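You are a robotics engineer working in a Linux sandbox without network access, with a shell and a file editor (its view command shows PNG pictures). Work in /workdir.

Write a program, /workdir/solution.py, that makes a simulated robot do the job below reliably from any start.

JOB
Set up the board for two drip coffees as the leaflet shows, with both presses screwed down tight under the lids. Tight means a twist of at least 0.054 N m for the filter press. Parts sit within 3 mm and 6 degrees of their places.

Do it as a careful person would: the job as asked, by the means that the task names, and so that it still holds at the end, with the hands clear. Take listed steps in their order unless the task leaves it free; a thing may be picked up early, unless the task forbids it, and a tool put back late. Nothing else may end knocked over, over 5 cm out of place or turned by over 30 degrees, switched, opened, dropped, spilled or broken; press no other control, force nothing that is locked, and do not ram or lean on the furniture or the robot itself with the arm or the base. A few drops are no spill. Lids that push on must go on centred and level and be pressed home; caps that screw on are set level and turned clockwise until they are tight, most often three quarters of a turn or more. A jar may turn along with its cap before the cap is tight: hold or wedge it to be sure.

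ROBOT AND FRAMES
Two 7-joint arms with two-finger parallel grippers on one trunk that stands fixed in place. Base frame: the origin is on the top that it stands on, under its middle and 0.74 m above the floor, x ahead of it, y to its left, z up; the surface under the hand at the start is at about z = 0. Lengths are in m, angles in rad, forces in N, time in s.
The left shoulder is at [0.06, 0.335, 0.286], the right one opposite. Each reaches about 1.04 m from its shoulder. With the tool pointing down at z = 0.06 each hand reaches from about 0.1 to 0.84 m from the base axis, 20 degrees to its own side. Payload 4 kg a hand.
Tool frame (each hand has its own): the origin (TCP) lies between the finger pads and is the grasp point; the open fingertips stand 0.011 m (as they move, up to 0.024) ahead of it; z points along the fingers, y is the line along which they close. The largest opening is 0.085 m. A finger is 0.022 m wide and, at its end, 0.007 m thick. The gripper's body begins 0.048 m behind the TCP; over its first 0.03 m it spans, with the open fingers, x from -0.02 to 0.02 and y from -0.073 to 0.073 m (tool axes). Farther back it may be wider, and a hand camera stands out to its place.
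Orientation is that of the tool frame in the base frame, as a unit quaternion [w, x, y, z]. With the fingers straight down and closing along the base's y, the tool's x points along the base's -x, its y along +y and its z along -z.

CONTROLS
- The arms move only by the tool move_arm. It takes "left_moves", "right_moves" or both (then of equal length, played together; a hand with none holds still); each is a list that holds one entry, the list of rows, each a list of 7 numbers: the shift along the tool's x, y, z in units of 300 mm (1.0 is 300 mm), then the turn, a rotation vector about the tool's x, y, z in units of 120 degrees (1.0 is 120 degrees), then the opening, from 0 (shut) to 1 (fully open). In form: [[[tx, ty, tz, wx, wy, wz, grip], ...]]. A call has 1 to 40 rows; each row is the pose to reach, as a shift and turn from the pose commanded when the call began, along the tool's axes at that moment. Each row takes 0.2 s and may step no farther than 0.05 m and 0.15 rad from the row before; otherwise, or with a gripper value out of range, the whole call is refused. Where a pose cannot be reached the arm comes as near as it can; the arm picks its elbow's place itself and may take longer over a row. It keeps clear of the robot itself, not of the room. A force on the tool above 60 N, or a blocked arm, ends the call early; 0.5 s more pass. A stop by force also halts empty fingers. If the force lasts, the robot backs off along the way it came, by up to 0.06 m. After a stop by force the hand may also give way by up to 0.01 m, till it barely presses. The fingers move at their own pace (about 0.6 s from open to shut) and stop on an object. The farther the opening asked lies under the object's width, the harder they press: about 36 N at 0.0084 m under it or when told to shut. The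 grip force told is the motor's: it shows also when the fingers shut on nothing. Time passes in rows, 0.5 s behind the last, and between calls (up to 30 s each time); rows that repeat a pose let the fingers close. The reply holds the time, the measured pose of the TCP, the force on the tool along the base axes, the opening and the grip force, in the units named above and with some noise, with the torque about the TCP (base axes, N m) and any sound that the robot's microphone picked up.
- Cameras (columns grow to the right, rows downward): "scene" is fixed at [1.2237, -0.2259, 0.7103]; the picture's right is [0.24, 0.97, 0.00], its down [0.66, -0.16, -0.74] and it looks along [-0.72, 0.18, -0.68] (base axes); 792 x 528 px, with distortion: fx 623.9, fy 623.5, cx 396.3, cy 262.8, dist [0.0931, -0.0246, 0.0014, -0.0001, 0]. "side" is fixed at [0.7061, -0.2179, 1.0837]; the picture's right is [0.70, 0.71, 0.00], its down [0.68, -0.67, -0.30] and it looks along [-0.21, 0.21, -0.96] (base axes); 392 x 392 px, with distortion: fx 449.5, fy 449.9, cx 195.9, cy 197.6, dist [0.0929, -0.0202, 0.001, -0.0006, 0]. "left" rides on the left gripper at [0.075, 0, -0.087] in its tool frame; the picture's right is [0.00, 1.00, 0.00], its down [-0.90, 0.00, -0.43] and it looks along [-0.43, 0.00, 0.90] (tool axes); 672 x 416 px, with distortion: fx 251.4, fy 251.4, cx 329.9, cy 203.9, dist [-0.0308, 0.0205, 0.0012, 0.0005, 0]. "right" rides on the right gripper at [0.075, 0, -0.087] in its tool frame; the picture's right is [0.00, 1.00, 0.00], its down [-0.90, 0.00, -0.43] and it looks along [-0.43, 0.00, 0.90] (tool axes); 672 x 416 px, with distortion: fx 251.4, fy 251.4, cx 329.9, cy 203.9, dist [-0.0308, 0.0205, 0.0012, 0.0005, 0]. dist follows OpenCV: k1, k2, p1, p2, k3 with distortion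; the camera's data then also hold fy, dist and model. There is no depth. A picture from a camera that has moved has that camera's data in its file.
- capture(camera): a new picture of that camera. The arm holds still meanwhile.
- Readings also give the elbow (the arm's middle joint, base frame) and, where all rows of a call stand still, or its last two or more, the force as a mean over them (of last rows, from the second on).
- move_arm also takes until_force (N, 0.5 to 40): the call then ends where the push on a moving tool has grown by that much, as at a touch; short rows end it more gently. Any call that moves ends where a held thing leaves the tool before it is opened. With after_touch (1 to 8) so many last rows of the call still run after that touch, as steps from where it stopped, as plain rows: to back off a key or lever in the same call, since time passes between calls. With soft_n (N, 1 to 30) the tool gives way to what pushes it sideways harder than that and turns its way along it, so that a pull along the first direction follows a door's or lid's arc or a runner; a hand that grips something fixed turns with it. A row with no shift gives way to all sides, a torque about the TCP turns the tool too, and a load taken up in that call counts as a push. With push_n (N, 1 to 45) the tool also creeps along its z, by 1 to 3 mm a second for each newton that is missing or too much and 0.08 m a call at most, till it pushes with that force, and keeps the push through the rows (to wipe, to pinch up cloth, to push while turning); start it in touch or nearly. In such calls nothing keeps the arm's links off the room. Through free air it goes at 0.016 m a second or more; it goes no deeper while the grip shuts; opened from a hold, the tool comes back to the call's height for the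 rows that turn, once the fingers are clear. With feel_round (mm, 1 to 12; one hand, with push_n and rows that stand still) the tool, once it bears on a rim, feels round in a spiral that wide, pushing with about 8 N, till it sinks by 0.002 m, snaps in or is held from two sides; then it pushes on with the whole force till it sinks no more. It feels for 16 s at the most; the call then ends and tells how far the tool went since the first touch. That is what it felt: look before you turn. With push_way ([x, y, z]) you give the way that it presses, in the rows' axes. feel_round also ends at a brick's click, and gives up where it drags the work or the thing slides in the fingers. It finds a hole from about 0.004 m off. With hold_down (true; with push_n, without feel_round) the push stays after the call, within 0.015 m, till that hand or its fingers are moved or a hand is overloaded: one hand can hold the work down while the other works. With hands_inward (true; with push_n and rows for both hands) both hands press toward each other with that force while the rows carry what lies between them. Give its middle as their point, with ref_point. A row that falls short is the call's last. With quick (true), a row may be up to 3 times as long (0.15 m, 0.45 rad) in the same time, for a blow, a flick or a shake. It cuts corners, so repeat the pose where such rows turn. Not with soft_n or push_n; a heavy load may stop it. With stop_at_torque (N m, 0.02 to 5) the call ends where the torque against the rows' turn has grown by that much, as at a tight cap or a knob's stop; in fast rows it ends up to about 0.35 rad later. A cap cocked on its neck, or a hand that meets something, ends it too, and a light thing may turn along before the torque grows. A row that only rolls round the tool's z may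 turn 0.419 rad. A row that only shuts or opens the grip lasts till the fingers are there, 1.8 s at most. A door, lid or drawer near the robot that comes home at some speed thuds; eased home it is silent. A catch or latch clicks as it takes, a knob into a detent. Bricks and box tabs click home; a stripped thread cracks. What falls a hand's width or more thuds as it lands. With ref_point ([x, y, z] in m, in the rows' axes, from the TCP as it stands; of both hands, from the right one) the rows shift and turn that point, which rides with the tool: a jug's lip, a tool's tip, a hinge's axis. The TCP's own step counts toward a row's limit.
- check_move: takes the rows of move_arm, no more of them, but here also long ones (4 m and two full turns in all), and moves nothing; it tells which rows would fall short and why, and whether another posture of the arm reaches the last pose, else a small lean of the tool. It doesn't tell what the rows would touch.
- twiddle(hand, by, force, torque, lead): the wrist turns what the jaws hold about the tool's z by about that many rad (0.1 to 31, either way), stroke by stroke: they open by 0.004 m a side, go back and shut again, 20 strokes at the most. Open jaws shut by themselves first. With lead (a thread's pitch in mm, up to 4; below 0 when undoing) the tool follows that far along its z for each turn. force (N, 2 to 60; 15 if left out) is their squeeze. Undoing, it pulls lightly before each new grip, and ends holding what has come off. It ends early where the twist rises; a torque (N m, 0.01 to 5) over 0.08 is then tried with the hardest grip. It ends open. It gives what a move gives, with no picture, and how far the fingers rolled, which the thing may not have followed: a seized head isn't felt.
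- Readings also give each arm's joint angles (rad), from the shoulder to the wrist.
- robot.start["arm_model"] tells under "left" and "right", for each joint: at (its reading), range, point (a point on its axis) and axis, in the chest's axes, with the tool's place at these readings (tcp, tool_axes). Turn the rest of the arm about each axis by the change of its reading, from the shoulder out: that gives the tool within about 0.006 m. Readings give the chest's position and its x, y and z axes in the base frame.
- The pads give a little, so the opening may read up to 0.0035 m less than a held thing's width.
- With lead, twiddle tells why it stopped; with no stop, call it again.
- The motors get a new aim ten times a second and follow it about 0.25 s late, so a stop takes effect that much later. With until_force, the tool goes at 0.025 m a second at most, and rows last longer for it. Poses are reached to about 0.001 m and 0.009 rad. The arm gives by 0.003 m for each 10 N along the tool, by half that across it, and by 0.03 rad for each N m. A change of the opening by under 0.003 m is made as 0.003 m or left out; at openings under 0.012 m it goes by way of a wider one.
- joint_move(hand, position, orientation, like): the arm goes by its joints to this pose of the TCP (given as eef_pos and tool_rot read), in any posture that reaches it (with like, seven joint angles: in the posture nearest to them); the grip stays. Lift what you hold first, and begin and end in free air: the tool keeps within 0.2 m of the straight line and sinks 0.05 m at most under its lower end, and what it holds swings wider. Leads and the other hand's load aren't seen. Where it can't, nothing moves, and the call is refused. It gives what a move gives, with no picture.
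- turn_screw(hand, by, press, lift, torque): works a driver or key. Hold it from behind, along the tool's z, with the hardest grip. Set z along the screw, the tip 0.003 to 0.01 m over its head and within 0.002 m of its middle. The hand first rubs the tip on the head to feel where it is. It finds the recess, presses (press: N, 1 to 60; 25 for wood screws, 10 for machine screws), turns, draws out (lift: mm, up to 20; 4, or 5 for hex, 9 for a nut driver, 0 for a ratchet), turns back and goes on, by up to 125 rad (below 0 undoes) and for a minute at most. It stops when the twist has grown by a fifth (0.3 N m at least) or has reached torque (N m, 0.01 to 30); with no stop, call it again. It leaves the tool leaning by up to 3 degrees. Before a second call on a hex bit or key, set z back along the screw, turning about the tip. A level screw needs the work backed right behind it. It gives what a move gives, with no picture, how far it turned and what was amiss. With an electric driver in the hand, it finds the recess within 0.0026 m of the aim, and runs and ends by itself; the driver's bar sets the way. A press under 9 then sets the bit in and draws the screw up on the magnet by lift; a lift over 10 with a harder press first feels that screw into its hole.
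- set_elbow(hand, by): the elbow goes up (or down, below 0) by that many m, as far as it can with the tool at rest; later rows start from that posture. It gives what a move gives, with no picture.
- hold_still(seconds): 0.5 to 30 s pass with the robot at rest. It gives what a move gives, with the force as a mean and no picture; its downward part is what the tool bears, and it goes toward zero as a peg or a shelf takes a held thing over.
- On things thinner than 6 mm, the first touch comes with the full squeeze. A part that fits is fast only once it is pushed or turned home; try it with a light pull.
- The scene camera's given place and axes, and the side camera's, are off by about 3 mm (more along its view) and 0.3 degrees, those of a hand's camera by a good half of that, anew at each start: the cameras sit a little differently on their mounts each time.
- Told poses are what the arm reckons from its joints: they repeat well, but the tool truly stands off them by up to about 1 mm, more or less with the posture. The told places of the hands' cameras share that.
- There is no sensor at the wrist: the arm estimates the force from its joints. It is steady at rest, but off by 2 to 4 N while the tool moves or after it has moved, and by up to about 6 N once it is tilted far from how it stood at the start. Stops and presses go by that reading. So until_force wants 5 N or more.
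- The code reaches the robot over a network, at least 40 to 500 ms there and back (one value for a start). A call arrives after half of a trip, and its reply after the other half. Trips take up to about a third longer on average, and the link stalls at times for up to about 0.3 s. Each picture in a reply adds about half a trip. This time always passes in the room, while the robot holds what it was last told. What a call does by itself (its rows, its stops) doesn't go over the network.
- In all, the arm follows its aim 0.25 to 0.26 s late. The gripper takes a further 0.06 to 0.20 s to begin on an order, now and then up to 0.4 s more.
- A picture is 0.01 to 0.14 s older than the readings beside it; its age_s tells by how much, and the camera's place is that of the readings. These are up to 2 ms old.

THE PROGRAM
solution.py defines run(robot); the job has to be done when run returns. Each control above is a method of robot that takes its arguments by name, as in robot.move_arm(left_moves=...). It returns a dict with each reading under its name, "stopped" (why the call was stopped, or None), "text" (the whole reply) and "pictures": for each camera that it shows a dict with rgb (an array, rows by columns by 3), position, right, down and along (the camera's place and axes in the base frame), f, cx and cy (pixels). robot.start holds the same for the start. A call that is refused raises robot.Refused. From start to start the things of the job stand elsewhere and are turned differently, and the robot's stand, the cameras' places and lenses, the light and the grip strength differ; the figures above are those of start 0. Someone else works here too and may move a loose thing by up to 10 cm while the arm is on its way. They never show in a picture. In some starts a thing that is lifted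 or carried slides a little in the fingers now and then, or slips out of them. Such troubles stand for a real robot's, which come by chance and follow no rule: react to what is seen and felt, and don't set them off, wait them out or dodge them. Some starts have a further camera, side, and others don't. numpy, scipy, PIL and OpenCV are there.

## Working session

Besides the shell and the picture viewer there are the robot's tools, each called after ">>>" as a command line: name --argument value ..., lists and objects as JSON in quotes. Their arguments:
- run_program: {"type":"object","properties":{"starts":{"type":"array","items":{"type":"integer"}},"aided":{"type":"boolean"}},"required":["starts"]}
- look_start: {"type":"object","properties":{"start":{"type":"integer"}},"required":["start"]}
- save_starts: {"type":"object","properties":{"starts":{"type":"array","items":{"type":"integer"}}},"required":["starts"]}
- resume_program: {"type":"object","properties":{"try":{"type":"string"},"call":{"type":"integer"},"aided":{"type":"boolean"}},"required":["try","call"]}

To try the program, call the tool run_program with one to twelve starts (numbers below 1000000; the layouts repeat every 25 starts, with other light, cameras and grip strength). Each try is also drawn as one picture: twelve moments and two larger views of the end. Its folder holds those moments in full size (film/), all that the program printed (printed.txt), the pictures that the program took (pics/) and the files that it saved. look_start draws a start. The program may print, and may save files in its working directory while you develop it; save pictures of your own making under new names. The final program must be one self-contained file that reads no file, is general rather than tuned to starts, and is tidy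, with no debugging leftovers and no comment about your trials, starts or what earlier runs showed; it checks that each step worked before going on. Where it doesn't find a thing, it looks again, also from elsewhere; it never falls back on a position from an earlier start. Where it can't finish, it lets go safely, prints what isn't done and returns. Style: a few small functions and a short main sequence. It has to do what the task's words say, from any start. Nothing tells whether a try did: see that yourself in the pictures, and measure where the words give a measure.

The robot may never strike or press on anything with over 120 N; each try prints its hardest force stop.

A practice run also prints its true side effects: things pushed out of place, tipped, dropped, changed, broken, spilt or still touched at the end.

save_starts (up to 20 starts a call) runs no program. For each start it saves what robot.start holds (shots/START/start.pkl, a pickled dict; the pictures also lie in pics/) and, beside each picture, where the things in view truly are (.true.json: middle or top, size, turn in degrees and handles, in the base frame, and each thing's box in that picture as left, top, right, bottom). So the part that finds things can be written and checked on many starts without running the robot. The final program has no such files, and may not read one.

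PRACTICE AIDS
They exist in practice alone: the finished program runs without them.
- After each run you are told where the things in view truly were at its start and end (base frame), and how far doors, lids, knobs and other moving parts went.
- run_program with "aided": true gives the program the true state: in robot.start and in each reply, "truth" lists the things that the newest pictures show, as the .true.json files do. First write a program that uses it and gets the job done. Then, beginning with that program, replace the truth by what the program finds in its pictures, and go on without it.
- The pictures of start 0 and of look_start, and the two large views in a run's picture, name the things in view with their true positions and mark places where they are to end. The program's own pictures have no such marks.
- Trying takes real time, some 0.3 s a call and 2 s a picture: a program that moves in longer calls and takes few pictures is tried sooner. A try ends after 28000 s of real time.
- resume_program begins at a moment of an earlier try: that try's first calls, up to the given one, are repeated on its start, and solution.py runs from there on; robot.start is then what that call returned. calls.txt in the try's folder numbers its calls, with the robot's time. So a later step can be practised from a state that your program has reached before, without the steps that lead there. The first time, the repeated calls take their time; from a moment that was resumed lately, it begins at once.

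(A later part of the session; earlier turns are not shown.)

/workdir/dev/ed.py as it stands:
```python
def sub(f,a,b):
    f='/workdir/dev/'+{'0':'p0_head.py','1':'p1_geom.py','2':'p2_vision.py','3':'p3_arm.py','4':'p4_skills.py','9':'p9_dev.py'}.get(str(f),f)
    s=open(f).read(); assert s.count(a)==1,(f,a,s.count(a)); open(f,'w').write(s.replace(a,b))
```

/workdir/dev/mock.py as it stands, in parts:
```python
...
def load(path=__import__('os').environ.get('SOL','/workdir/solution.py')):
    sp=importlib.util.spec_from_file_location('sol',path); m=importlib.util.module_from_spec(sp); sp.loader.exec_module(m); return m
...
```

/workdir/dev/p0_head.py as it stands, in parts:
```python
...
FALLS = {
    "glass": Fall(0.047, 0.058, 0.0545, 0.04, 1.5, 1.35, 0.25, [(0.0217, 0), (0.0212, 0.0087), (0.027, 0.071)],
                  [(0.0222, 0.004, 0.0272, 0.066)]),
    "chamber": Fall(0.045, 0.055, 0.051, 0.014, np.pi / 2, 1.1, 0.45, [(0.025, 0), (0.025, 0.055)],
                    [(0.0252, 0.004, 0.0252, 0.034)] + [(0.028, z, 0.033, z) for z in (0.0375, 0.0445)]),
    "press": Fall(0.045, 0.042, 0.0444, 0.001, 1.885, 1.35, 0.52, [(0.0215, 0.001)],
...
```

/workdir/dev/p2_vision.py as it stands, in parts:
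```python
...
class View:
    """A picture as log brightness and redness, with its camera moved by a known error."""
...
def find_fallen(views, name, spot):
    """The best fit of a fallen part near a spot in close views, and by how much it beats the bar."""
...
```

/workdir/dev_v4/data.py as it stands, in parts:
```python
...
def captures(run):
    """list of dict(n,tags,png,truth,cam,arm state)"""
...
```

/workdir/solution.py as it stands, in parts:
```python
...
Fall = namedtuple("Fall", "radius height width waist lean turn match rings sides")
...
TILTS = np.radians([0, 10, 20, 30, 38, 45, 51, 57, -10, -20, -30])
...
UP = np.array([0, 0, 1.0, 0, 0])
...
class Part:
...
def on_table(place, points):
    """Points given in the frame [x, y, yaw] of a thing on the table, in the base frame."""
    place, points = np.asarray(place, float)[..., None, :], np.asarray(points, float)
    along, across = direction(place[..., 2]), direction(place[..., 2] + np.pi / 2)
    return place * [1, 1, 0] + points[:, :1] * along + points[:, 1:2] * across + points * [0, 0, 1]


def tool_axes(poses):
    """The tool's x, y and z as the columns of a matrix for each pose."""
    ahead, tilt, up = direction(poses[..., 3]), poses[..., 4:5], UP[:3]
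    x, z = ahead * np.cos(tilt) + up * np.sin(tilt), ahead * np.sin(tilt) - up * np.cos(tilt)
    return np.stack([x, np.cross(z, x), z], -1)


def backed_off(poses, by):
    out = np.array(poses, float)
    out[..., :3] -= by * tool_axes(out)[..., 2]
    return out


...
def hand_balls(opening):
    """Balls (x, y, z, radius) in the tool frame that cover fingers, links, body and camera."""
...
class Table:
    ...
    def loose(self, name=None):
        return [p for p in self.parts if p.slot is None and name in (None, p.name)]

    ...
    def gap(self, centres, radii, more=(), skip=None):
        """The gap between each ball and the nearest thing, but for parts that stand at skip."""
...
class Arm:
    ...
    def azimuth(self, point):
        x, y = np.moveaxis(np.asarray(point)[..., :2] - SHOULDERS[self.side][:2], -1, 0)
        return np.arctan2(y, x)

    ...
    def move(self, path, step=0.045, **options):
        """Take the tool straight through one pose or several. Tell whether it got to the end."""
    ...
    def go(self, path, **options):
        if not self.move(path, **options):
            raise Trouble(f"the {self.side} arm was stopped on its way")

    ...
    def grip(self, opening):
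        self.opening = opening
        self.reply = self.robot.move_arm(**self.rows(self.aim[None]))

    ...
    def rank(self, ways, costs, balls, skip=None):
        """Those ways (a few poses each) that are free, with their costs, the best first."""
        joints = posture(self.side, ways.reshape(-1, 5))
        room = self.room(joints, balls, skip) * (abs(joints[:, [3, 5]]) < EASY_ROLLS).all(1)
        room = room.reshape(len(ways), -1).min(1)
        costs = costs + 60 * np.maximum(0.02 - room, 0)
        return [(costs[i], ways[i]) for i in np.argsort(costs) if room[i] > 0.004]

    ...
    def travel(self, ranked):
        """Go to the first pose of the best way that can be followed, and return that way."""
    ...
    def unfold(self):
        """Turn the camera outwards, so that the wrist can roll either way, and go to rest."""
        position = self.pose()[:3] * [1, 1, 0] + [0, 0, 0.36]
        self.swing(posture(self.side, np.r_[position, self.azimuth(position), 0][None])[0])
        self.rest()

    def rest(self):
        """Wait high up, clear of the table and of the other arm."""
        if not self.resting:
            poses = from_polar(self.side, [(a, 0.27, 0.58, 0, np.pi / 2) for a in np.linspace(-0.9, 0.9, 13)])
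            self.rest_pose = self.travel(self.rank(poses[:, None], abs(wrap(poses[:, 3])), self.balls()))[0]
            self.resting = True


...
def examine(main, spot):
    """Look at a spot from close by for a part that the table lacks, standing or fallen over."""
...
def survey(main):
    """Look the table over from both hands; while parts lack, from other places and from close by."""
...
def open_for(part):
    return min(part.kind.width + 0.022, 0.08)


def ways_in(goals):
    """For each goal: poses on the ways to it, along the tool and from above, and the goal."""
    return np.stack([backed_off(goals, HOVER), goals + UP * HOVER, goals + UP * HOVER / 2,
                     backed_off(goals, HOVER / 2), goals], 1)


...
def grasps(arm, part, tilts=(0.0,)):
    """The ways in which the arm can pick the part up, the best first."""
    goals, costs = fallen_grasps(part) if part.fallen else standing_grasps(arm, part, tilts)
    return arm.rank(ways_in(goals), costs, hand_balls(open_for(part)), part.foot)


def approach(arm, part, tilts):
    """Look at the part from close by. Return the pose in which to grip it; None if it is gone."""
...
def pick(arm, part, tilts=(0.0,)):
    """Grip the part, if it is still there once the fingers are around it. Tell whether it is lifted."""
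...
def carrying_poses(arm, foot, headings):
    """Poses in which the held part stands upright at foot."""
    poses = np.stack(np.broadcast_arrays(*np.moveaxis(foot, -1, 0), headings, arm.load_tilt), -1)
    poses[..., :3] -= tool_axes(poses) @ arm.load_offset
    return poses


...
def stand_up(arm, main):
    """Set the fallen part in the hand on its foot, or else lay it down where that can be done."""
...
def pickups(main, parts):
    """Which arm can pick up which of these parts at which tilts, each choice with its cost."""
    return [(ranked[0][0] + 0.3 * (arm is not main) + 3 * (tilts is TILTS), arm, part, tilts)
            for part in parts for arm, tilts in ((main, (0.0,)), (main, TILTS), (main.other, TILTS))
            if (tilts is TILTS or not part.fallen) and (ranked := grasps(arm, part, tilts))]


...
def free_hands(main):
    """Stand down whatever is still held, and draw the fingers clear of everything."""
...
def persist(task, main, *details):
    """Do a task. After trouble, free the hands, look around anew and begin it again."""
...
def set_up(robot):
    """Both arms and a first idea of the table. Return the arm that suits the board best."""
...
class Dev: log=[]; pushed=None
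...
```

```bash
cd /workdir; cat dev/x_topple.py; cat dev/p9_dev.py; cat dev/t_c2.py; cat dev/t_g5.py; cat mk.sh; ls runs
```

```text
def topple(main):
    table=main.table; rng=np.random.default_rng(int(abs(table.board[0])*1e5))
    for name in ('glass','lid','press'):
        for k in rng.permutation(8):
            arm=(main,main.other)[k%2]; t0,t1=[(-0.55,0.95),(0.9,-0.62)][k//2%2]; parts=table.loose(name)
            parts=[p for p in parts if not p.fallen]
            if len(parts)<2: break
            part=parts[k//4]
            if not grasps(arm,part,(t0,)): continue
            try:
                pick(arm,part,(t0,))
                arm.load_tilt=t1; arm.load_offset=np.array([0,0,-0.03])@tool_axes(np.r_[0,0,0,0,t1])+[0,0,0.015]
                spots=on_table(table.leaflet,np.mgrid[-0.4:0.41:0.03,-0.43:-0.15:0.03,0:1].reshape(3,-1).T)
                spots=spots[table.gap(spots+[0,0,0.01],0.05)>0.015]; spots=spots[rng.permutation(len(spots))[:60]]
                turns=rng.uniform(-2,2,(len(spots),4))
                goals=carrying_poses(arm,spots[:,None],arm.azimuth(spots)[:,None]+turns).reshape(-1,5)
                goal=arm.travel(arm.rank(ways_in(goals)[:,1:],rng.random(len(goals)),hand_balls(0.08)))[-1]
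                arm.go(goal+UP*0.02,step=0.02); arm.move(goal-UP*0.01,step=0.002,until_force=6); arm.grip(open_for(part)); arm.load=None
                arm.go(backed_off(arm.aim,0.06)+UP*0.06,step=0.02)
                table.parts.append(Part(name,(goal[:3]+tool_axes(goal)@arm.load_offset)*[1,1,0],fallen=True))
                print('toppled',name,arm.side,goal.round(2)); break
            except Trouble as e: print(e); arm.load_tilt=t0; free_hands(main)
    main.rest(); main.other.rest(); print('rest at call',Dev.robot.n)


def right_all(main):
    for _ in range(8):
        fallen=[p for p in main.table.loose() if p.fallen]
        if not fallen: break
        choices=[(r[0][0]+0.3*(a is not main),a,p) for p in fallen for a in(main,main.other) if (r:=grasps(a,p))]
        if not choices: print('unreachable',fallen); return
        _,a,p=min(choices,key=lambda c:c[0]); stand_up(a,p,main)
        if not p.fallen and p in main.table.parts:
            f=p.foot.copy(); approach(a,p,TILTS); print('standing',p.name,((p.foot-f)*1000).round(1))


def _run(robot):
    main=set_up(robot)
    try:
        main.other.unfold(); main.unfold(); persist(calibrate,main); survey(main); topple(main)
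        survey(main); persist(right_all,main); main.rest()
    except Trouble as e: print('Stopped',e)

# ---- development logging
import sys as _sys, pickle as _pk, time as _time
class Dev: log=[]; pushed=None
class Proxy:
    def __init__(s,r): s._r=r; s.start=r.start; s.Refused=r.Refused; s.n=0; s.t={}; s.last=r.start
    def __getattr__(s,name):
        f=getattr(s._r,name)
        def call(**kw):
            t=_time.time(); out=f(**kw); s.n+=1; a=s.t.setdefault(name,[0,0]); a[0]+=1; a[1]+=_time.time()-t
            fr=_sys._getframe(1); tags=[]
            while fr and len(tags)<6: tags.append(f'{fr.f_code.co_name}:{fr.f_lineno}'); fr=fr.f_back
            if name=='check_move':
                if any('fall short' in k and v for k,v in out.items()): print(s.n,'CHECK',out['text'][:300].replace('\n',' | '))
                return out
            s.last={**s.last,**out}
            Dev.log.append(dict(n=s.n,name=name,tags=tags,kw={k:v for k,v in kw.items() if 'moves' not in k},side=[k[:-6] for k in kw if 'moves' in k],reply={k:v for k,v in out.items() if k!='pictures'}))
            extra=[l for l in out['text'].split('\n') if not any(k in l for k in ('_eef_pos','_tool_rot','_force:','_ft_torque','_gripper_','joint angles','_elbow','chest','time_s','joints allow','mean force','changed by as much as was asked','truth','picture','so far')) and name!='set_elbow']
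            if any(extra) and name!='capture': print(s.n,s.last['time_s'],tags[1:4],extra)
            return out
        return call
_run=run
def run(robot):
    p=Proxy(robot); Dev.robot=p; t=_time.time()
    import contextlib,builtins
    F=open('full.txt','w'); P=builtins.print
    def pr(*a):
        P(*a,file=F,flush=True)
        if a[0] in ('Trouble:','sim','stood') or not isinstance(a[0],str) or a[0].startswith('Stop'): P(str(' '.join(map(str,a)))[:230].replace('; the commanded pose is now the measured one',''))
    globals()['print']=pr
    try: _run(p)
    finally:
        print('sim',p.last['time_s'],'real',round(_time.time()-t),'cpu',round(_time.process_time()),p.n)
        _pk.dump(Dev.log,open('log.pkl','wb'))

from t_c1 import *
from t_g2 import fit
ims=[]
for k in (0,3,6):
    views=[g[1] for g in G[k:k+3]]; spot=np.array(G[0][2]['centre'])*[1,1,0]
    b,sc,m=fit(views,'chamber',spot,np.arange(0,6.28,0.26)); b2,sc2,m2=fit(views,'chamber',spot,b[2]+np.pi+np.array([-.2,0,.2]))
    print(b.round(3),round(sc,2),m.round(2),'flip',round(sc2,2),m2.round(2))
    for v,g in zip(views,G[k:k+3]):
        px=g[3]; im=cv2.resize(v.picture['rgb'][px[1]-55:px[1]+55,px[0]-55:px[0]+55,::-1],None,fx=3,fy=3,interpolation=cv2.INTER_CUBIC)
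        for l in v.pixels(S.fallen_edges(S.FALLS['chamber'],b[None],v.position))[0]:
            for q in l: cv2.circle(im,tuple(((q-px+55+0.5)*3).astype(int).tolist()),1,(0,0,255),-1)
        ims.append(im)
montage(ims[:3],3,'/workdir/v/m.png')
from t_g1 import *
import t_g3
def triples():
    for s in (25,27,30,32,34,35,36,38,40,43):
        C=[c for c in captures(f'028_start{s}') if 'examine' in c['tags']]; G=[]
        for c in C:
            v=S.View(load(c['png'])); spot=v.position-v.axes[:,2]*v.position[2]/v.axes[2,2]
            if G and np.linalg.norm(G[-1][1]-spot)<0.012 and len(G[-1][0])<3: G[-1][0].append(v)
            else: G.append([[v],spot,c['truth']])
        for views,spot,truth in G:
            near=[t for t in truth if np.hypot(*(np.array(t['centre'][:2])-spot[:2]))<0.045 and 'board' not in t['name']]
            lab=' '.join(t['name'].split()[-1]+('*' if 30<t['tilt']<170 else '') for t in near)
            if len(views)>1: yield s,views,spot,lab
def fit(views,name,fall,spot,n=6,floor=0.03):
    yaws=np.arange(0,2*np.pi,np.pi/12)[:,None,None]
    places=(S.grid(spot,0.024,0.006)+S.direction(yaws)*(S.KINDS[name].height/2-fall.waist)+yaws[...,None]*S.UP[:3])
    steps=np.mgrid[-1:2,-1:2,-30:31:30].reshape(3,-1).T
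    for gap in 0.006*0.7**np.arange(n):
        places=np.unique(places.reshape(-1,3),axis=0)
        m=np.mean([t_g3.match(v,S.fallen_edges(fall,places,v.position),500*gap,floor,2) for v in views],0)
        sc=0.7*m.mean(1)+0.3*m.min(1); best=places[np.argsort(-sc)[:150]]; places=best[:,None]+steps*gap/3
    return sc.max()
F=S.FALLS
V={'glass':[F['glass']._replace(rings=[(0.0217,0),(0.0212,0.0087),(0.027,0.071)],sides=[(0.0222,0.004,0.0272,0.066)])],
 'press':[F['press'],F['press']._replace(rings=[(0.0215,0.001)]),F['press']._replace(rings=[(0.0215,0.002)],sides=[(0.0045,0.012,0.0045,0.029),(0.0073,0.036,0.0073,0.043),(0.002,0.046,0.005,0.0455)])],
 'lid':[F['lid']]}
R={}
T=list(triples())
for name,vs in V.items():
    for i,f in enumerate(vs):
        r=[(round(float(fit(views,name,f,spot)),2),lab) for s,views,spot,lab in T]
        print(name,i,'true',sorted(a for a,l in r if name+'*' in l),'\n   false',sorted(((a,l) for a,l in r if name+'*' not in l),reverse=True)[:8],flush=True)
cd /workdir; cat dev/p0_head.py dev/p1_geom.py dev/p2_vision.py dev/p3_arm.py dev/p4_skills.py dev/p9_dev.py > solution.py; python3 -c "import ast;ast.parse(open('/workdir/solution.py').read())"; python3 -m pyflakes solution.py 2>/dev/null | head
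003_start0
004_start0
005_start0
006_start0
007_start0
008_start0
009_start0
010_start0
011_start0
012_start0
013_start0
014_start0
015_start0
016_start0
017_start0
018_start0
018_start9
019_start0
019_start9
020_start0
021_start0
022_start1
022_start12
022_start15
022_start17
022_start18
022_start2
022_start21
022_start3
022_start5
022_start7
022_start8
022_start9
023_start1
024_start1
025_start0
025_start1
025_start2
025_start3
026_start10
026_start12
026_start15
026_start17
026_start18
026_start21
026_start22
026_start4
026_start6
026_start7
026_start8
026_start9
027_start25
027_start30
027_start31
027_start34
027_start35
027_start36
027_start38
027_start42
028_start25
028_start27
028_start30
028_start32
028_start34
028_start35
028_start36
028_start38
028_start40
028_start43
029_start44
029_start45
029_start46
029_start47
029_start48
029_start49
029_start51
029_start53
029_start54
029_start61
029_start63
029_start64
```

```bash
cd /workdir; cat dev/mock.py; cat dev/data.py
```

```text
import sys,pickle,numpy as np,importlib.util,time
sys.path.insert(0,'/workdir')
from lay import truth
from scipy.spatial.transform import Rotation as Rot
def load(path=__import__('os').environ.get('SOL','/workdir/solution.py')):
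    sp=importlib.util.spec_from_file_location('sol',path); m=importlib.util.module_from_spec(sp); sp.loader.exec_module(m); return m
class Mock:
    class Refused(Exception): pass
    def __init__(s,i,S,slip=0,seed=0):
        s.S=S; s.st=pickle.load(open(f'/workdir/shots/{i}/start.pkl','rb')); T=truth(i); s.rng=np.random.default_rng(seed); s.slip=slip
        s.fix={t['name'].split()[-1]:np.array([*t['centre'][:2],np.radians(t['yaw'])]) for t in T if t['name'].split()[-1] in('board','leaflet')}
        s.T=[dict(name=t['name'].split()[-1],foot=np.array([*t['centre'][:2],0.]),yaw=np.radians(t['yaw']),turn=0) for t in T if t['name'].split()[-1] in S.KINDS]
        s.p={h:np.array(s.st[h+'_eef_pos']) for h in('left','right')}
        s.R={h:Rot.from_quat(np.roll(s.st[h+'_tool_rot'],-1)) for h in s.p}; s.w={h:0.085 for h in s.p}; s.held={h:None for h in s.p}; s.t=0; s.F={h:0 for h in s.p}; s.depth={h:0 for h in s.p}; s.calls=0
        s.start={**s.st,**s.reply()}; s.start['pictures']=s.st['pictures']
        class View:
            def __init__(v,p,m=None): v.picture=p
        S.View=View; S.find_leaflet=lambda v:s.fix['leaflet'].copy(); S.find_board=lambda v:s.fix['board'].copy(); S.fit_mount=lambda p,b:(np.zeros(6),s.fix['board'].copy())
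        S.sightings=lambda v:[S.Sighting(t['name'],t['foot'].copy(),1,t['foot']+[0,0,1]) for t in s.T if t['foot'][2]<0.005 and not t.get('fallen')]
        def locate(v,rings,guess,reach):
            S.LAST.append(1)
            if rings is S.RECESS: c=list(S.on_table(s.fix['board'],[(k*0.085,0,0.02) for k in(-1,0,1)]))
            else: c=[t['foot'] for t in s.T if S.KINDS[t['name']].rings is rings]
            f=min(c,key=lambda f:np.linalg.norm(f-guess))
            return np.r_[f[:2],guess[2]] if np.linalg.norm((f-guess)[:2])<reach else None
        S.locate=locate
        S.handle_yaw=lambda v,foot:min((t for t in s.T if t['name']=='chamber'),key=lambda t:np.linalg.norm(t['foot']-foot))['yaw']%np.pi
    def reply(s,stopped=None,text=''):
        s.calls+=1
        r={'stopped':stopped,'text':text,'time_s':round(s.t,1),'pictures':{k:{} for k in('left','right','scene','side')}}
        for h in s.p: r.update({h+'_eef_pos':(s.p[h]+[0,0,s.depth[h]]).tolist(),h+'_tool_rot':np.roll(s.R[h].as_quat(),1).tolist(),h+'_gripper_width':s.w[h],h+'_gripper_force':36,h+'_force':[0,0,s.depth[h]*2000]})
        for h in s.p:
            a=s.R[h].as_matrix(); hd=np.arctan2(a[0,1],-a[1,1]); pose=np.r_[s.p[h],hd,np.arctan2(a[:,2]@s.S.direction(hd),-a[2,2])]
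            r[h+'_joint angles']=np.insert(s.S.posture(h,pose[None])[0]*s.S.JOINT_SENSES[h],2,0).tolist(); r[h+'_elbow']=s.S.limbs(h,s.S.posture(h,pose[None]))[0][0].tolist()
        return r
    def topple(s,names):
        S=s.S
        for n in names:
            t=[u for u in s.T if u['name']==n][s.rng.integers(2)]
            tb=S.Table(s.fix['leaflet'],s.fix['board'],[],[S.Part(u['name'],u['foot'],fallen=u.get('fallen',False)) for u in s.T if u is not t])
            c=t['foot']+np.c_[s.rng.normal(size=(300,2))*np.linspace(0.05,0.15,300)[:,None],np.zeros(300)]
            rel=(c-s.fix['leaflet']*[1,1,0])@S.direction(s.fix['leaflet'][2]+np.pi/2)
            t['foot']=c[np.argmax((tb.gap(c,S.FALLS[n].radius)>0.0)&(rel<-0.1)&(rel>-0.56))]; t['fallen']=True; t['yaw']=s.rng.uniform(-np.pi,np.pi)
        S.odd_spots=lambda v,tb:[u['foot'].copy() for u in s.T if u.get('fallen')]
        def ff(v,name,spot):
            u=min(s.T,key=lambda u:np.linalg.norm(u['foot']-spot)); return (1 if u['name']==name else -1),S.Part(name,u['foot']*[1,1,0],u['yaw'],fallen=True)
        S.find_fallen=ff
    def set_elbow(s,hand,by): print('ELBOW'); return s.reply()
    def capture(s,camera): return s.reply()
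    def check_move(s,**kw):
        assert len(list(kw.values())[0][0])<=40; s.calls+=1
        return {'text':''}
    def carry(s,h,p,R):
        p0,R0=s.p[h],s.R[h]; t=s.held[h]; M=R*R0.inv(); dy=M.as_rotvec()[2]; s.p[h],s.R[h]=p,R
        pr=[u for u in s.T if u['name']=='press' and u.get('in') and np.hypot(*(u['foot']-p)[:2])<0.012]
        top=0.173 if s.w[h]==0 and not t else s.S.RIM_GRIP-0.0005
        s.depth[h]=max(0,top-p[2]) if pr and (t is pr[0] or s.w[h]==0) else 0
        if pr and (t is pr[0] or s.depth[h]>0.005):
            u=pr[0]; free=min(-dy*0.99,8*np.pi-u['turn']) if s.depth[h]>0.001 else 0
            u['turn']+=free; u['in']['yaw']+=(dy+free)*(1 if t else 0.25)
        elif t:
            hd=lambda R:np.arctan2(R.as_matrix()[0,1],-R.as_matrix()[1,1])
            t['foot']=p+M.apply(t['foot']-p0); t['yaw']+=hd(R)-hd(R0) if t.get('fallen') else dy
            if t.get('fallen'): t['axis']=M.apply(t['axis'])
            if t['foot'][2]>0.05 and not t.get('fallen') and s.rng.random()<s.slip:
                tb=s.S.Table(s.fix['leaflet'],s.fix['board'],[],[s.S.Part(u['name'],u['foot']) for u in s.T if u is not t])
                c=p*[1,1,0]+np.c_[s.rng.normal(size=(300,2))*np.linspace(0,0.15,300)[:,None],np.zeros(300)]
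                t['foot']=c[np.argmax(tb.gap(c,s.S.KINDS[t['name']].radius)>0.01)]; s.held[h]=None; s.w[h]=0; print('SLIP',t['name'],t['foot'].round(2)); return True
    def joint_move(s,hand,position,orientation,like):
        s.t+=2
        if s.carry(hand,np.array(position),Rot.from_quat(np.roll(orientation,-1))): return s.reply('left','commanded pose is now the measured one')
        return s.reply()
    def move_arm(s,until_force=None,**kw):
        (k,(rows,)),=kw.items(); h=k[:-6]; rows=np.array(rows,float); assert len(rows)<=40
        z=np.vstack([np.zeros(7),rows]); d=np.diff(z,axis=0)
        assert np.linalg.norm(d[:,:3],axis=1).max()*0.3<=0.0501,('step',np.linalg.norm(d[:,:3],axis=1).max()*0.3)
        RR=Rot.from_rotvec(z[:,3:6]*np.radians(120)); assert (RR[:-1].inv()*RR[1:]).magnitude().max()<=0.15
        assert 0<=rows[:,6].min() and rows[:,6].max()<=1
        s.t+=0.2*len(rows)+0.7
        p0,R0=s.p[h],s.R[h]; p=p0+R0.apply(rows[-1,:3]*0.3); R=R0*RR[-1]; stopped=None; t=s.held[h]
        if t and until_force: p=p+[0,0,0.012]; stopped='force'
        if s.carry(h,p,R): return s.reply('left','commanded pose is now the measured one')
        g=rows[-1,6]*0.085
        if g<0.001 and not t and s.w[h]>0:
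            c=[u for u in s.T if np.hypot(*(u['foot']-p)[:2])<0.03 and p[2]<u['foot'][2]+s.S.KINDS[u['name']].height+0.018+0.01*u.get('fallen',0) and not (u.get('in') and p[2]>0.1705)]
            u=max(c,key=lambda u:u['foot'][2]+s.S.KINDS[u['name']].height+u.get('fallen',0)) if c else None
            s.held[h]=u; s.w[h]=s.S.KINDS[u['name']].width if u else 0
            if u and u.get('fallen'):
                f=s.S.FALLS[u['name']]; s.w[h]=f.width; u['foot']=u['foot']*[1,1,0]+[0,0,f.width/2*np.sin(f.lean)]; u['axis']=np.cos(f.lean)*np.r_[0,0,1]-np.sin(f.lean)*s.S.direction(u['yaw'])
        elif g>0.001:
            if t and t['name']=='press' and t['foot'][2]>0.09: t['in']=min((u for u in s.T if u['name']=='chamber'),key=lambda u:np.linalg.norm(u['foot']-t['foot']))
            if t and t.get('fallen'):
                lean=np.degrees(np.arccos(t['axis'][2])); print('RELEASE',t['name'],round(lean),t['foot'].round(3)); t['fallen']=lean>50; t['foot']=t['foot']*[1,1,0]
            s.held[h]=None; s.w[h]=g; s.depth[h]=0
        return s.reply(stopped)
if __name__=='__main__':
    import io,contextlib,os
    os.chdir('/workdir'); slip=float(os.environ.get('SLIP',0))
    for i in map(int,sys.argv[1:]):
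        S=load(); m=Mock(i,S,slip,int(os.environ.get('SEED',0))+i); ev=[]
        if os.environ.get('FALL'): m.topple(os.environ['FALL'].split())
        op=S.pick
        def pk(arm,part,tilts=(0.0,)):
            f=part.foot.copy()
            try: return op(arm,part,tilts)
            finally:
                q=arm.pose()
                if len(tilts)>1: ev.append(f'{part.name[:2]}:{arm.side[0]}{np.degrees(q[4]):.0f}')
        S.pick=pk
        orr=S.roll_range; seen=set()
        def rr(a,p): r=orr(a,p); seen.add(f'{a.side[0]}roll{r[1]:.1f}'); return r
        S.roll_range=rr
        buf=io.StringIO(); t=time.time()
        try:
            with contextlib.redirect_stdout(buf): S.run(m)
        except Exception as e:
            import traceback; traceback.print_exc()
        out=buf.getvalue()+open('full.txt').read()*(len(sys.argv)==2)
        print(i,'sim',round(m.t),'calls',m.calls,f'{time.time()-t:.0f}s',' '.join(ev),seen,'slips',out.count('SLIP'),'done',sum(u['foot'][2]>0.005 for u in m.T),[round(np.degrees(u['turn'])) for u in m.T if u['name']=='press'],flush=True)
        for l in out.split('\n'):
            if ('Trouble' in l and not (slip and ('stopped on its way' in l or 'did not go' in l))) or 'Stopped' in l or 'RELEASE' in l or len(sys.argv)==2 or ('survey' in l and not slip): print('    ',l[:150])
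import pickle,glob,os,sys,numpy as np,cv2
sys.path.insert(0,'/workdir/dev')
from vis import load
def captures(run):
    """list of dict(n,tags,png,truth,cam,arm state)"""
    L=pickle.load(open(f'/workdir/runs/{run}/log.pkl','rb')); out=[]; st={}
    F=sorted((f for f in glob.glob(f'/workdir/runs/{run}/pics/*.png') if not os.path.basename(f).startswith('000')),key=lambda f:int(os.path.basename(f).split('_')[0]))
    for e in L:
        r=e['reply']
        if 'left_eef_pos' in r: st=r
        if e['name']=='capture':
            cam=e['kw']['camera']
            if len(out)>=len(F): break
            f=F[len(out)]; assert cam in f,(f,e['n'])
            out.append(dict(n=e['n'],tags=[t.split(':')[0] for t in e['tags']],lines=e['tags'],png=f,truth=r.get('truth',[]),cam=cam,state=st))
    return out
RUNS=['019_start0']+[f'022_start{i}' for i in (1,2,3,5,7,8,9,12,15,17,18,21)]
def montage(ims,cols,path,scale=1.0):
    h=max(i.shape[0] for i in ims); w=max(i.shape[1] for i in ims); rows=-(-len(ims)//cols)
    M=np.zeros((rows*h,cols*w,3),np.uint8)
    for k,i in enumerate(ims): M[k//cols*h:k//cols*h+i.shape[0],k%cols*w:k%cols*w+i.shape[1]]=i
    if scale!=1: M=cv2.resize(M,None,fx=scale,fy=scale,interpolation=cv2.INTER_AREA if scale<1 else cv2.INTER_CUBIC)
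    cv2.imwrite(path,M)
```

```bash
cd /workdir/dev; cat t_c1.py; cat t_g2.py | head -30; cat > t_c3.py <<'E'
from t_c1 import *
from t_g1 import *
def triples():
    for s in (25,27,30,32,34,35,36,38,40,43):
        C=[c for c in captures(f'028_start{s}') if 'examine' in c['tags']]; GG=[]
        for c in C:
            v=S.View(load(c['png'])); spot=v.position-v.axes[:,2]*v.position[2]/v.axes[2,2]
            if GG and np.linalg.norm(GG[-1][1]-spot)<0.012 and len(GG[-1][0])<3: GG[-1][0].append(v)
            else: GG.append([[v],spot,c['truth']])
        for views,spot,truth in GG:
            near=[t for t in truth if np.hypot(*(np.array(t['centre'][:2])-spot[:2]))<0.045 and 'board' not in t['name']]
            lab=' '.join(t['name'].split()[-1]+('*' if 30<t['tilt']<170 else '') for t in near)
            if len(views)>1: yield s,views,spot,lab
import t_c1
S.print=lambda *a:None
F=S.FALLS['chamber']
V={'a':F,'b':F._replace(rings=[(0.025,0)]),
 'c':F._replace(rings=[(0.025,0)],sides=[(0.0252,0.004,0.0252,0.019),(0.0252,0.019,0.0252,0.034),(0.0252,0.048,0.0252,0.054)]+[(0.028,z,0.033,z) for z in (0.0375,0.0445)])}
T=list(triples()); print(len(T))
for k,f in V.items():
    S.FALLS['chamber']=f
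    tr=[]
    for j in (0,3,6):
        views=[g[1] for g in t_c1.G[j:j+3]]; spot=np.array(t_c1.G[0][2]['centre'])*[1,1,0]
        m,p=S.find_fallen(views,'chamber',spot); tr.append((round(m+f.match,2),p.foot.round(3)[:2].tolist(),round(p.yaw,2)))
    r=[(round(float(S.find_fallen(views,'chamber',spot)[0]+f.match),2),lab) for s,views,spot,lab in T[::2]]
    print(k,tr,'\n   false',sorted(r,reverse=True)[:8],flush=True)
E
timeout 560 python3 t_c3.py 2>&1 | tail -20
```

```text
from t_g1 import *
C=[c for c in captures('029_start44') if 'examine' in c['tags']]; G=[]
for c in C:
    for t in c['truth']:
        if 'chamber' in t['name'] and t['tilt']>30:
            v=S.View(load(c['png'])); px=v.pixels(np.array(t['centre']))
            if abs(px[0]-330)<150 and abs(px[1]-204)<100: G.append((c,v,t,px.round().astype(int)))
if __name__=='__main__':
    print(len(G),G[0][2],[g[0]['n'] for g in G])
    montage([cv2.resize(v.picture['rgb'][px[1]-55:px[1]+55,px[0]-55:px[0]+55,::-1],None,fx=3,fy=3,interpolation=cv2.INTER_CUBIC) for c,v,t,px in G[:8]],4,'/workdir/v/m.png')
from t_g1 import *
import builtins
def fit(views,name,spot,yaws):
    fall=S.FALLS[name]; yaws=np.asarray(yaws)[:,None,None]
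    places=(S.grid(spot,0.024,0.006)+S.direction(yaws)*(S.KINDS[name].height/2-fall.waist)+yaws[...,None]*S.UP[:3])
    steps=np.mgrid[-1:2,-1:2,-30:31:30].reshape(3,-1).T
    for gap in 0.006*0.7**np.arange(7):
        places=np.unique(places.reshape(-1,3),axis=0)
        m=np.mean([S.edge_match(v,S.fallen_edges(fall,places,v.position),max(500*gap,0.7)) for v in views],0)
        sc=0.7*m.mean(1)+0.3*m.min(1); best=places[np.argsort(-sc)[:100]]; places=best[:,None]+steps*gap/3
    return best[0],sc.max(),m[sc.argmax()]
if __name__=='__main__':
    ims=[]; name=sys.argv[1]
    for s,g in groups(name):
        views=[S.View(p) for c,p,t in g]; spot=np.array(g[0][2]['centre'])*[1,1,0]
        b,sc,m=fit(views,name,spot,np.arange(0,6.28,0.26))
        b2,sc2,m2=fit(views,name,spot,b[2]+np.pi+np.array([-.2,0,.2]))
        print(s,b.round(3),round(sc,2),m.round(2),'flip',round(sc2,2),m2.round(2))
        for v in views[:2]:
            px=v.pixels(np.array(g[0][2]['centre'])).round().astype(int)
            im=cv2.resize(v.picture['rgb'][px[1]-55:px[1]+55,px[0]-55:px[0]+55,::-1],None,fx=3,fy=3,interpolation=cv2.INTER_CUBIC)
            for l in v.pixels(S.fallen_edges(S.FALLS[name],b[None],v.position))[0]:
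                for q in l: cv2.circle(im,tuple(((q-px+55+0.5)*3).astype(int).tolist()),1,(0,0,255),-1)
            cv2.putText(im,str(s),(3,15),0,0.5,(0,255,255)); ims.append(im)
    montage(ims[:16],4,'/workdir/v/m.png')
51
a [(np.float64(0.37), [0.147, -0.037], np.float64(4.41)), (np.float64(0.39), [0.146, -0.037], np.float64(4.41)), (np.float64(0.38), [0.147, -0.037], np.float64(4.42))] 
   false [(0.27, 'press*'), (0.26, 'press*'), (0.23, 'lid*'), (0.23, 'glass*'), (0.23, 'glass*'), (0.23, 'glass*'), (0.23, 'glass*'), (0.21, 'press*')]
b [(np.float64(0.51), [0.145, -0.039], np.float64(4.33)), (np.float64(0.51), [0.145, -0.04], np.float64(4.32)), (np.float64(0.54), [0.144, -0.04], np.float64(4.33))] 
   false [(0.31, 'press*'), (0.31, 'press*'), (0.27, 'lid*'), (0.27, 'glass*'), (0.27, 'glass*'), (0.26, 'glass*'), (0.26, 'glass*'), (0.22, 'press*')]
c [(np.float64(0.51), [0.145, -0.038], np.float64(4.36)), (np.float64(0.51), [0.145, -0.038], np.float64(4.36)), (np.float64(0.52), [0.145, -0.038], np.float64(4.38))] 
   false [(0.21, 'glass*'), (0.2, 'glass*'), (0.2, 'glass*'), (0.19, 'press*'), (0.19, 'lid*'), (0.19, 'glass*'), (0.19, 'glass*'), (0.18, 'press*')]
```

```bash
cd /workdir/dev; python3 - <<'E'
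from ed import sub
sub(0,'''    "chamber": Fall(0.045, 0.055, 0.051, 0.014, np.pi / 2, 1.1, 0.45, [(0.025, 0), (0.025, 0.055)],
                    [(0.0252, 0.004, 0.0252, 0.034)] + [(0.028, z, 0.033, z) for z in (0.0375, 0.0445)]),
''','''    "chamber": Fall(0.045, 0.055, 0.051, 0.014, np.pi / 2, 1.1, 0.33, [(0.025, 0)],
                    [(0.0252, z0, 0.0252, z1) for z0, z1 in ((0.004, 0.019), (0.019, 0.034), (0.048, 0.054))]
                    + [(0.028, z, 0.033, z) for z in (0.0375, 0.0445)]),
''')
E
cat > x_topple.py <<'E'


def topple(main):
    table=main.table; rng=np.random.default_rng(int(abs(table.board[0])*1e5))
    for name in TOPPLE:
        for k in rng.permutation(8):
            arm=(main,main.other)[k%2]; t0,t1=[(-0.55,0.95),(0.9,-0.62)][k//2%2]; parts=table.loose(name)
            parts=[p for p in parts if not p.fallen]
            if not parts: break
            part=parts[k//4%len(parts)]
            if not grasps(arm,part,(t0,)): continue
            try:
                if not pick(arm,part,(t0,)): continue
                arm.load_tilt=t1; arm.load_offset=np.array([0,0,-0.03])@tool_axes(np.r_[0,0,0,0,t1])+[0,0,0.015]
                spots=on_table(table.leaflet,np.mgrid[-0.4:0.41:0.03,-0.43:-0.15:0.03,0:1].reshape(3,-1).T)
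                spots=spots[table.gap(spots+[0,0,0.01],0.05)>0.015]; spots=spots[rng.permutation(len(spots))[:60]]
                turns=rng.uniform(-2,2,(len(spots),4))
                goals=carrying_poses(arm,spots[:,None],arm.azimuth(spots)[:,None]+turns).reshape(-1,5)
                goal=arm.travel(arm.rank(ways_in(goals)[:,1:],rng.random(len(goals)),hand_balls(0.08)))[-1]
                arm.go(goal+UP*0.025,step=0.02); arm.move(goal-UP*0.01,step=0.002,until_force=6); arm.grip(open_for(part)); arm.load=None
                arm.go(backed_off(arm.aim,0.06)+UP*0.06,step=0.02)
                table.parts.append(Part(name,(goal[:3]+tool_axes(goal)@arm.load_offset)*[1,1,0],fallen=True))
                print('toppled',name,arm.side,goal.round(2)); break
            except Trouble as e: print(e); arm.load_tilt=t0; free_hands(main)
    main.rest(); main.other.rest(); print('rest at call',Dev.robot.n)


def right_all(main):
    for _ in range(8):
        fallen=[p for p in main.table.loose() if p.fallen]
        if not fallen: break
        choices=pickups(main,fallen)
        if not choices: print('unreachable',fallen); return
        _,a,p,tilts=min(choices,key=lambda c:c[0])
        if not pick(a,p,tilts):
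            print('missed',p.name); main.table.parts.remove(p); examine(main,p.foot); continue
        stand_up(a,main)
        if not p.fallen and p in main.table.parts:
            f=p.foot.copy(); g=approach(a,p,TILTS); print('standing',p.name,g is not None,((p.foot-f)*1000).round(1))
            if g is None: main.table.parts.remove(p); examine(main,p.foot)


TOPPLE=('chamber','chamber')
def _run(robot):
    main=set_up(robot)
    try:
        main.other.unfold(); main.unfold(); persist(calibrate,main); survey(main); topple(main)
        survey(main); persist(right_all,main); main.rest()
    except Trouble as e: print('Stopped',e)
E
cd ..; sh mk.sh; FALL="chamber" python3 dev/mock.py 1 2 3 7 15; cp solution.py /tmp/sol_full.py; cat dev/x_topple.py >> solution.py
```

```text
1 sim 1182 calls 1048 10s gl:r10 ch:r30 ch:r-7 pr:l-0 li:l20 {'rroll3.8'} slips 0 done 11 [1440, 1440]
     RELEASE chamber 27 [0.221 0.131 0.024]
2 sim 1139 calls 1018 8s pl:l20 ch:l-25 ch:r38 li:r10 {'lroll3.8'} slips 0 done 11 [1440, 1440]
     RELEASE chamber 27 [ 0.339 -0.091  0.024]
3 sim 1170 calls 1039 9s gl:l51 ch:r-25 pr:r0 li:r10 {'lroll3.8'} slips 0 done 11 [1440, 1440]
     RELEASE chamber 27 [ 0.524 -0.036  0.024]
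7 sim 1208 calls 1061 11s ti:r10 ch:r-7 pr:r-0 li:l10 li:l-30 {'lroll3.8'} slips 0 done 11 [1440, 1440]
     RELEASE chamber 28 [0.666 0.221 0.024]
15 sim 1301 calls 1133 13s ti:l-0 gl:l0 pl:l-0 ch:l-0 ch:r-25 pr:l-0 li:l0 li:r-10 {'rroll2.5', 'rroll3.8'} slips 0 done 11 [1440, 1440]
     RELEASE chamber 27 [0.181 0.09  0.024]
```

>>> run_program --starts '[55,57,59,60,62,66]' --aided true

```text
start 55: the program ran to its end; ended at 667 s after 396 calls; force stops 0; side effects: none; picture: runs/030_start55/film.png
truly, at the start (base frame, m): coffee serving board middle [0.503, -0.044, 0.01], turned -1.0 degrees; coffee glass middle [0.3, -0.197, 0.036], turned -158.0 degrees; drip plate middle [0.106, 0.137, 0.009], turned -143.0 degrees; filter chamber middle [0.291, -0.01, 0.028], turned -162.0 degrees; filter lid middle [0.442, 0.11, 0.017], turned -10.0 degrees; coffee glass middle [0.738, 0.104, 0.036], turned -157.0 degrees; drip plate middle [0.753, -0.209, 0.009], turned 87.0 degrees; filter chamber middle [0.983, -0.137, 0.028], turned -148.0 degrees; filter lid middle [0.887, 0.092, 0.017], turned -66.0 degrees; condensed milk tin middle [0.393, -0.21, 0.023], turned 10.0 degrees; filter press middle [0.141, -0.2, 0.023], turned -59.0 degrees; filter press middle [0.611, 0.093, 0.023], turned -30.0 degrees; drip coffee leaflet middle [0.441, 0.318, 0.133], turned 2.0 degrees
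truly, at the end (base frame, m): coffee serving board middle [0.503, -0.044, 0.01], turned -1.0 degrees; coffee glass middle [0.3, -0.197, 0.036], turned -158.0 degrees; drip plate middle [0.106, 0.137, 0.009], turned -143.0 degrees; filter chamber middle [0.24, 0.046, 0.028], turned 87.0 degrees; filter lid middle [0.442, 0.11, 0.017], turned -10.0 degrees; coffee glass middle [0.738, 0.104, 0.036], turned -157.0 degrees; drip plate middle [0.753, -0.209, 0.009], turned 87.0 degrees; filter chamber middle [0.301, 0.074, 0.025], turned -91.0 degrees; filter lid middle [0.887, 0.092, 0.017], turned -66.0 degrees; condensed milk tin middle [0.393, -0.21, 0.023], turned 10.0 degrees; filter press middle [0.141, -0.2, 0.023], turned -59.0 degrees; filter press middle [0.611, 0.093, 0.023], turned -30.0 degrees
stood chamber True right [ 0.23  0.06  0.12 -0.36  0.67]
sim 666.9 real 660 cpu 79 396

start 57: the program ran to its end; ended at 227 s after 121 calls; force stops 1, the hardest at 64 N; side effects: ph pot1 is still touched; picture: runs/030_start57/film.png
truly, at the start (base frame, m): coffee serving board middle [0.409, 0.097, 0.01], turned -172.0 degrees; coffee glass middle [0.533, -0.069, 0.036], turned -73.0 degrees; drip plate middle [0.617, 0.1, 0.009], turned 179.0 degrees; filter chamber middle [0.626, 0.232, 0.028], turned 95.0 degrees; filter lid middle [0.773, 0.058, 0.017], turned 173.0 degrees; coffee glass middle [0.139, 0.05, 0.036], turned -81.0 degrees; drip plate middle [0.193, -0.101, 0.009], turned 92.0 degrees; filter chamber middle [-0.077, -0.123, 0.028], turned -111.0 degrees; filter lid middle [0.076, 0.209, 0.017], turned -72.0 degrees; condensed milk tin middle [0.757, -0.063, 0.023], turned -95.0 degrees; filter press middle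 [0.675, -0.046, 0.023], turned 170.0 degrees; filter press middle [0.343, -0.043, 0.023], turned 47.0 degrees; drip coffee leaflet middle [0.426, -0.279, 0.133], turned -180.0 degrees
truly, at the end (base frame, m): coffee serving board middle [0.409, 0.097, 0.01], turned -172.0 degrees; coffee glass middle [0.533, -0.069, 0.036], turned -73.0 degrees; drip plate middle [0.617, 0.1, 0.009], turned 179.0 degrees; filter chamber middle [0.826, 0.148, 0.025], turned 63.0 degrees; filter lid middle [0.773, 0.058, 0.017], turned 173.0 degrees; coffee glass middle [0.139, 0.05, 0.036], turned -81.0 degrees; drip plate middle [0.193, -0.101, 0.009], turned 92.0 degrees; filter chamber middle [0.416, 0.238, 0.068], turned -49.0 degrees; filter lid middle [0.076, 0.209, 0.017], turned -72.0 degrees; condensed milk tin middle [0.757, -0.063, 0.023], turned -95.0 degrees; filter press middle [0.675, -0.046, 0.023], turned 170.0 degrees; filter press middle [0.343, -0.043, 0.023], turned 47.0 degrees
the left arm finds no way
120 226.0 ['put_down:955', 'set_aside:989', 'free_hands:1225'] ['stopped in row 3 (left hand): the force on the tool passed its limit at 64 N (the readings are from after the stop)']
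Stopped a chamber did not go into its place
sim 227.3 real 223 cpu 21 121

start 59: the program ran to its end; ended at 595 s after 343 calls; force stops 0; side effects: none; picture: runs/030_start59/film.png
truly, at the start (base frame, m): coffee serving board middle [0.281, 0.109, 0.01], turned -178.0 degrees; coffee glass middle [0.674, 0.063, 0.036], turned 136.0 degrees; drip plate middle [0.488, 0.239, 0.009], turned 130.0 degrees; filter chamber middle [0.779, 0.024, 0.028], turned -36.0 degrees; filter lid middle [0.662, -0.108, 0.017], turned 27.0 degrees; coffee glass middle [-0.145, -0.065, 0.036], turned 110.0 degrees; drip plate middle [0.177, -0.108, 0.009], turned 20.0 degrees; filter chamber middle [0.32, -0.061, 0.028], turned -179.0 degrees; filter lid middle [-0.088, 0.082, 0.017], turned 120.0 degrees; condensed milk tin middle [0.462, -0.041, 0.023], turned 113.0 degrees; filter press middle [0.592, 0.152, 0.023], turned 26.0 degrees; filter press middle [-0.013, 0.178, 0.023], turned -7.0 degrees; drip coffee leaflet middle [0.405, -0.306, 0.133], turned -174.0 degrees
truly, at the end (base frame, m): coffee serving board middle [0.281, 0.109, 0.01], turned -178.0 degrees; coffee glass middle [0.674, 0.063, 0.036], turned 136.0 degrees; drip plate middle [0.488, 0.239, 0.009], turned 130.0 degrees; filter chamber middle [0.556, 0.033, 0.028], turned -44.0 degrees; filter lid middle [0.662, -0.108, 0.017], turned 27.0 degrees; coffee glass middle [-0.145, -0.065, 0.036], turned 110.0 degrees; drip plate middle [0.177, -0.108, 0.009], turned 20.0 degrees; filter chamber middle [0.321, -0.059, 0.028], turned 59.0 degrees; filter lid middle [-0.088, 0.082, 0.017], turned 120.0 degrees; condensed milk tin middle [0.462, -0.041, 0.023], turned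 113.0 degrees; filter press middle [0.592, 0.152, 0.023], turned 26.0 degrees; filter press middle [-0.013, 0.178, 0.023], turned -7.0 degrees
stood chamber True right [ 0.32 -0.05  0.13  0.82 -0.42]
stood chamber True right [0.54 0.02 0.12 0.63 0.67]
sim 594.8 real 597 cpu 61 343

start 60: the program ran to its end; ended at 632 s after 364 calls; force stops 0; side effects: none; picture: runs/030_start60/film.png
truly, at the start (base frame, m): coffee serving board middle [0.567, -0.094, 0.01], turned -6.0 degrees; coffee glass middle [0.313, -0.133, 0.036], turned -144.0 degrees; drip plate middle [0.179, -0.183, 0.009], turned -30.0 degrees; filter chamber middle [0.313, 0.071, 0.028], turned -174.0 degrees; filter lid middle [0.15, -0.075, 0.017], turned -118.0 degrees; coffee glass middle [0.533, 0.038, 0.036], turned 91.0 degrees; drip plate middle [0.735, -0.272, 0.009], turned -178.0 degrees; filter chamber middle [0.757, 0.025, 0.028], turned -22.0 degrees; filter lid middle [0.862, 0.05, 0.017], turned 152.0 degrees; condensed milk tin middle [0.199, 0.137, 0.023], turned 128.0 degrees; filter press middle [0.02, 0.14, 0.023], turned 149.0 degrees; filter press middle [0.61, 0.021, 0.023], turned -39.0 degrees; drip coffee leaflet middle [0.51, 0.304, 0.133], turned 7.0 degrees
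truly, at the end (base frame, m): coffee serving board middle [0.567, -0.094, 0.01], turned -6.0 degrees; coffee glass middle [0.313, -0.133, 0.036], turned -144.0 degrees; drip plate middle [0.179, -0.183, 0.009], turned -30.0 degrees; filter chamber middle [0.323, 0.049, 0.026], turned -98.0 degrees; filter lid middle [0.15, -0.075, 0.017], turned -118.0 degrees; coffee glass middle [0.533, 0.038, 0.036], turned 91.0 degrees; drip plate middle [0.735, -0.272, 0.009], turned -178.0 degrees; filter chamber middle [0.219, -0.008, 0.026], turned 36.0 degrees; filter lid middle [0.862, 0.05, 0.017], turned 152.0 degrees; condensed milk tin middle [0.199, 0.137, 0.023], turned 128.0 degrees; filter press middle [0.02, 0.14, 0.023], turned 149.0 degrees; filter press middle [0.61, 0.021, 0.023], turned -39.0 degrees
sim 631.6 real 614 cpu 79 364

start 62: the program ran to its end; ended at 637 s after 390 calls; force stops 0; side effects: none; picture: runs/030_start62/film.png
truly, at the start (base frame, m): coffee serving board middle [0.458, 0.055, 0.01], turned 176.0 degrees; coffee glass middle [0.479, -0.123, 0.036], turned -148.0 degrees; drip plate middle [0.779, 0.235, 0.009], turned 26.0 degrees; filter chamber middle [0.622, -0.057, 0.028], turned -20.0 degrees; filter lid middle [0.725, -0.114, 0.017], turned -170.0 degrees; coffee glass middle [0.372, 0.221, 0.036], turned -21.0 degrees; drip plate middle [0.229, 0.159, 0.009], turned -118.0 degrees; filter chamber middle [0.319, -0.167, 0.028], turned -51.0 degrees; filter lid middle [0.202, 0.05, 0.017], turned -122.0 degrees; condensed milk tin middle [0.607, 0.232, 0.023], turned 64.0 degrees; filter press middle [0.723, 0.077, 0.023], turned 125.0 degrees; filter press middle [0.357, -0.05, 0.023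], turned -173.0 degrees; drip coffee leaflet middle [0.614, -0.296, 0.133], turned 175.0 degrees
truly, at the end (base frame, m): coffee serving board middle [0.458, 0.055, 0.01], turned 176.0 degrees; coffee glass middle [0.479, -0.123, 0.036], turned -148.0 degrees; drip plate middle [0.779, 0.235, 0.009], turned 26.0 degrees; filter chamber middle [0.507, -0.072, 0.026], turned -11.0 degrees; filter lid middle [0.725, -0.114, 0.017], turned -170.0 degrees; coffee glass middle [0.372, 0.221, 0.036], turned -21.0 degrees; drip plate middle [0.229, 0.159, 0.009], turned -118.0 degrees; filter chamber middle [0.255, -0.137, 0.028], turned -54.0 degrees; filter lid middle [0.202, 0.05, 0.017], turned -122.0 degrees; condensed milk tin middle [0.607, 0.232, 0.023], turned 64.0 degrees; filter press middle [0.723, 0.077, 0.023], turned 125.0 degrees; filter press middle [0.357, -0.05, 0.023], turned -173.0 degrees; drip coffee leaflet middle [0.614, -0.296, 0.133], turned 175.0 degrees
sim 636.4 real 623 cpu 79 390

start 66: the program ran to its end; ended at 573 s after 348 calls; force stops 0; side effects: none; picture: runs/030_start66/film.png
truly, at the start (base frame, m): coffee serving board middle [0.5, -0.103, 0.01], turned -2.0 degrees; coffee glass middle [0.372, -0.216, 0.036], turned 32.0 degrees; drip plate middle [0.189, -0.217, 0.009], turned 123.0 degrees; filter chamber middle [0.299, 0.062, 0.028], turned -142.0 degrees; filter lid middle [0.18, 0.117, 0.017], turned -155.0 degrees; coffee glass middle [0.698, -0.039, 0.036], turned -166.0 degrees; drip plate middle [0.626, 0.066, 0.009], turned 16.0 degrees; filter chamber middle [0.938, -0.061, 0.028], turned 134.0 degrees; filter lid middle [0.667, -0.221, 0.017], turned -140.0 degrees; condensed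 milk tin middle [0.089, -0.103, 0.023], turned -36.0 degrees; filter press middle [0.42, 0.083, 0.023], turned -35.0 degrees; filter press middle [0.815, -0.045, 0.023], turned -63.0 degrees; drip coffee leaflet middle [0.475, 0.282, 0.133], turned -1.0 degrees
truly, at the end (base frame, m): coffee serving board middle [0.5, -0.103, 0.01], turned -2.0 degrees; coffee glass middle [0.372, -0.216, 0.036], turned 32.0 degrees; drip plate middle [0.189, -0.217, 0.009], turned 123.0 degrees; filter chamber middle [0.905, 0.079, 0.028], turned -163.0 degrees; filter lid middle [0.18, 0.117, 0.017], turned -155.0 degrees; coffee glass middle [0.698, -0.039, 0.036], turned -166.0 degrees; drip plate middle [0.626, 0.066, 0.009], turned 16.0 degrees; filter chamber middle [0.821, -0.123, 0.026], turned -10.0 degrees; filter lid middle [0.667, -0.221, 0.017], turned -140.0 degrees; condensed milk tin middle [0.089, -0.103, 0.023], turned -36.0 degrees; filter press middle [0.42, 0.083, 0.023], turned -35.0 degrees; filter press middle [0.815, -0.045, 0.023], turned -63.0 degrees; drip coffee leaflet middle [0.475, 0.282, 0.133], turned -1.0 degrees
sim 572.5 real 573 cpu 77 348
```

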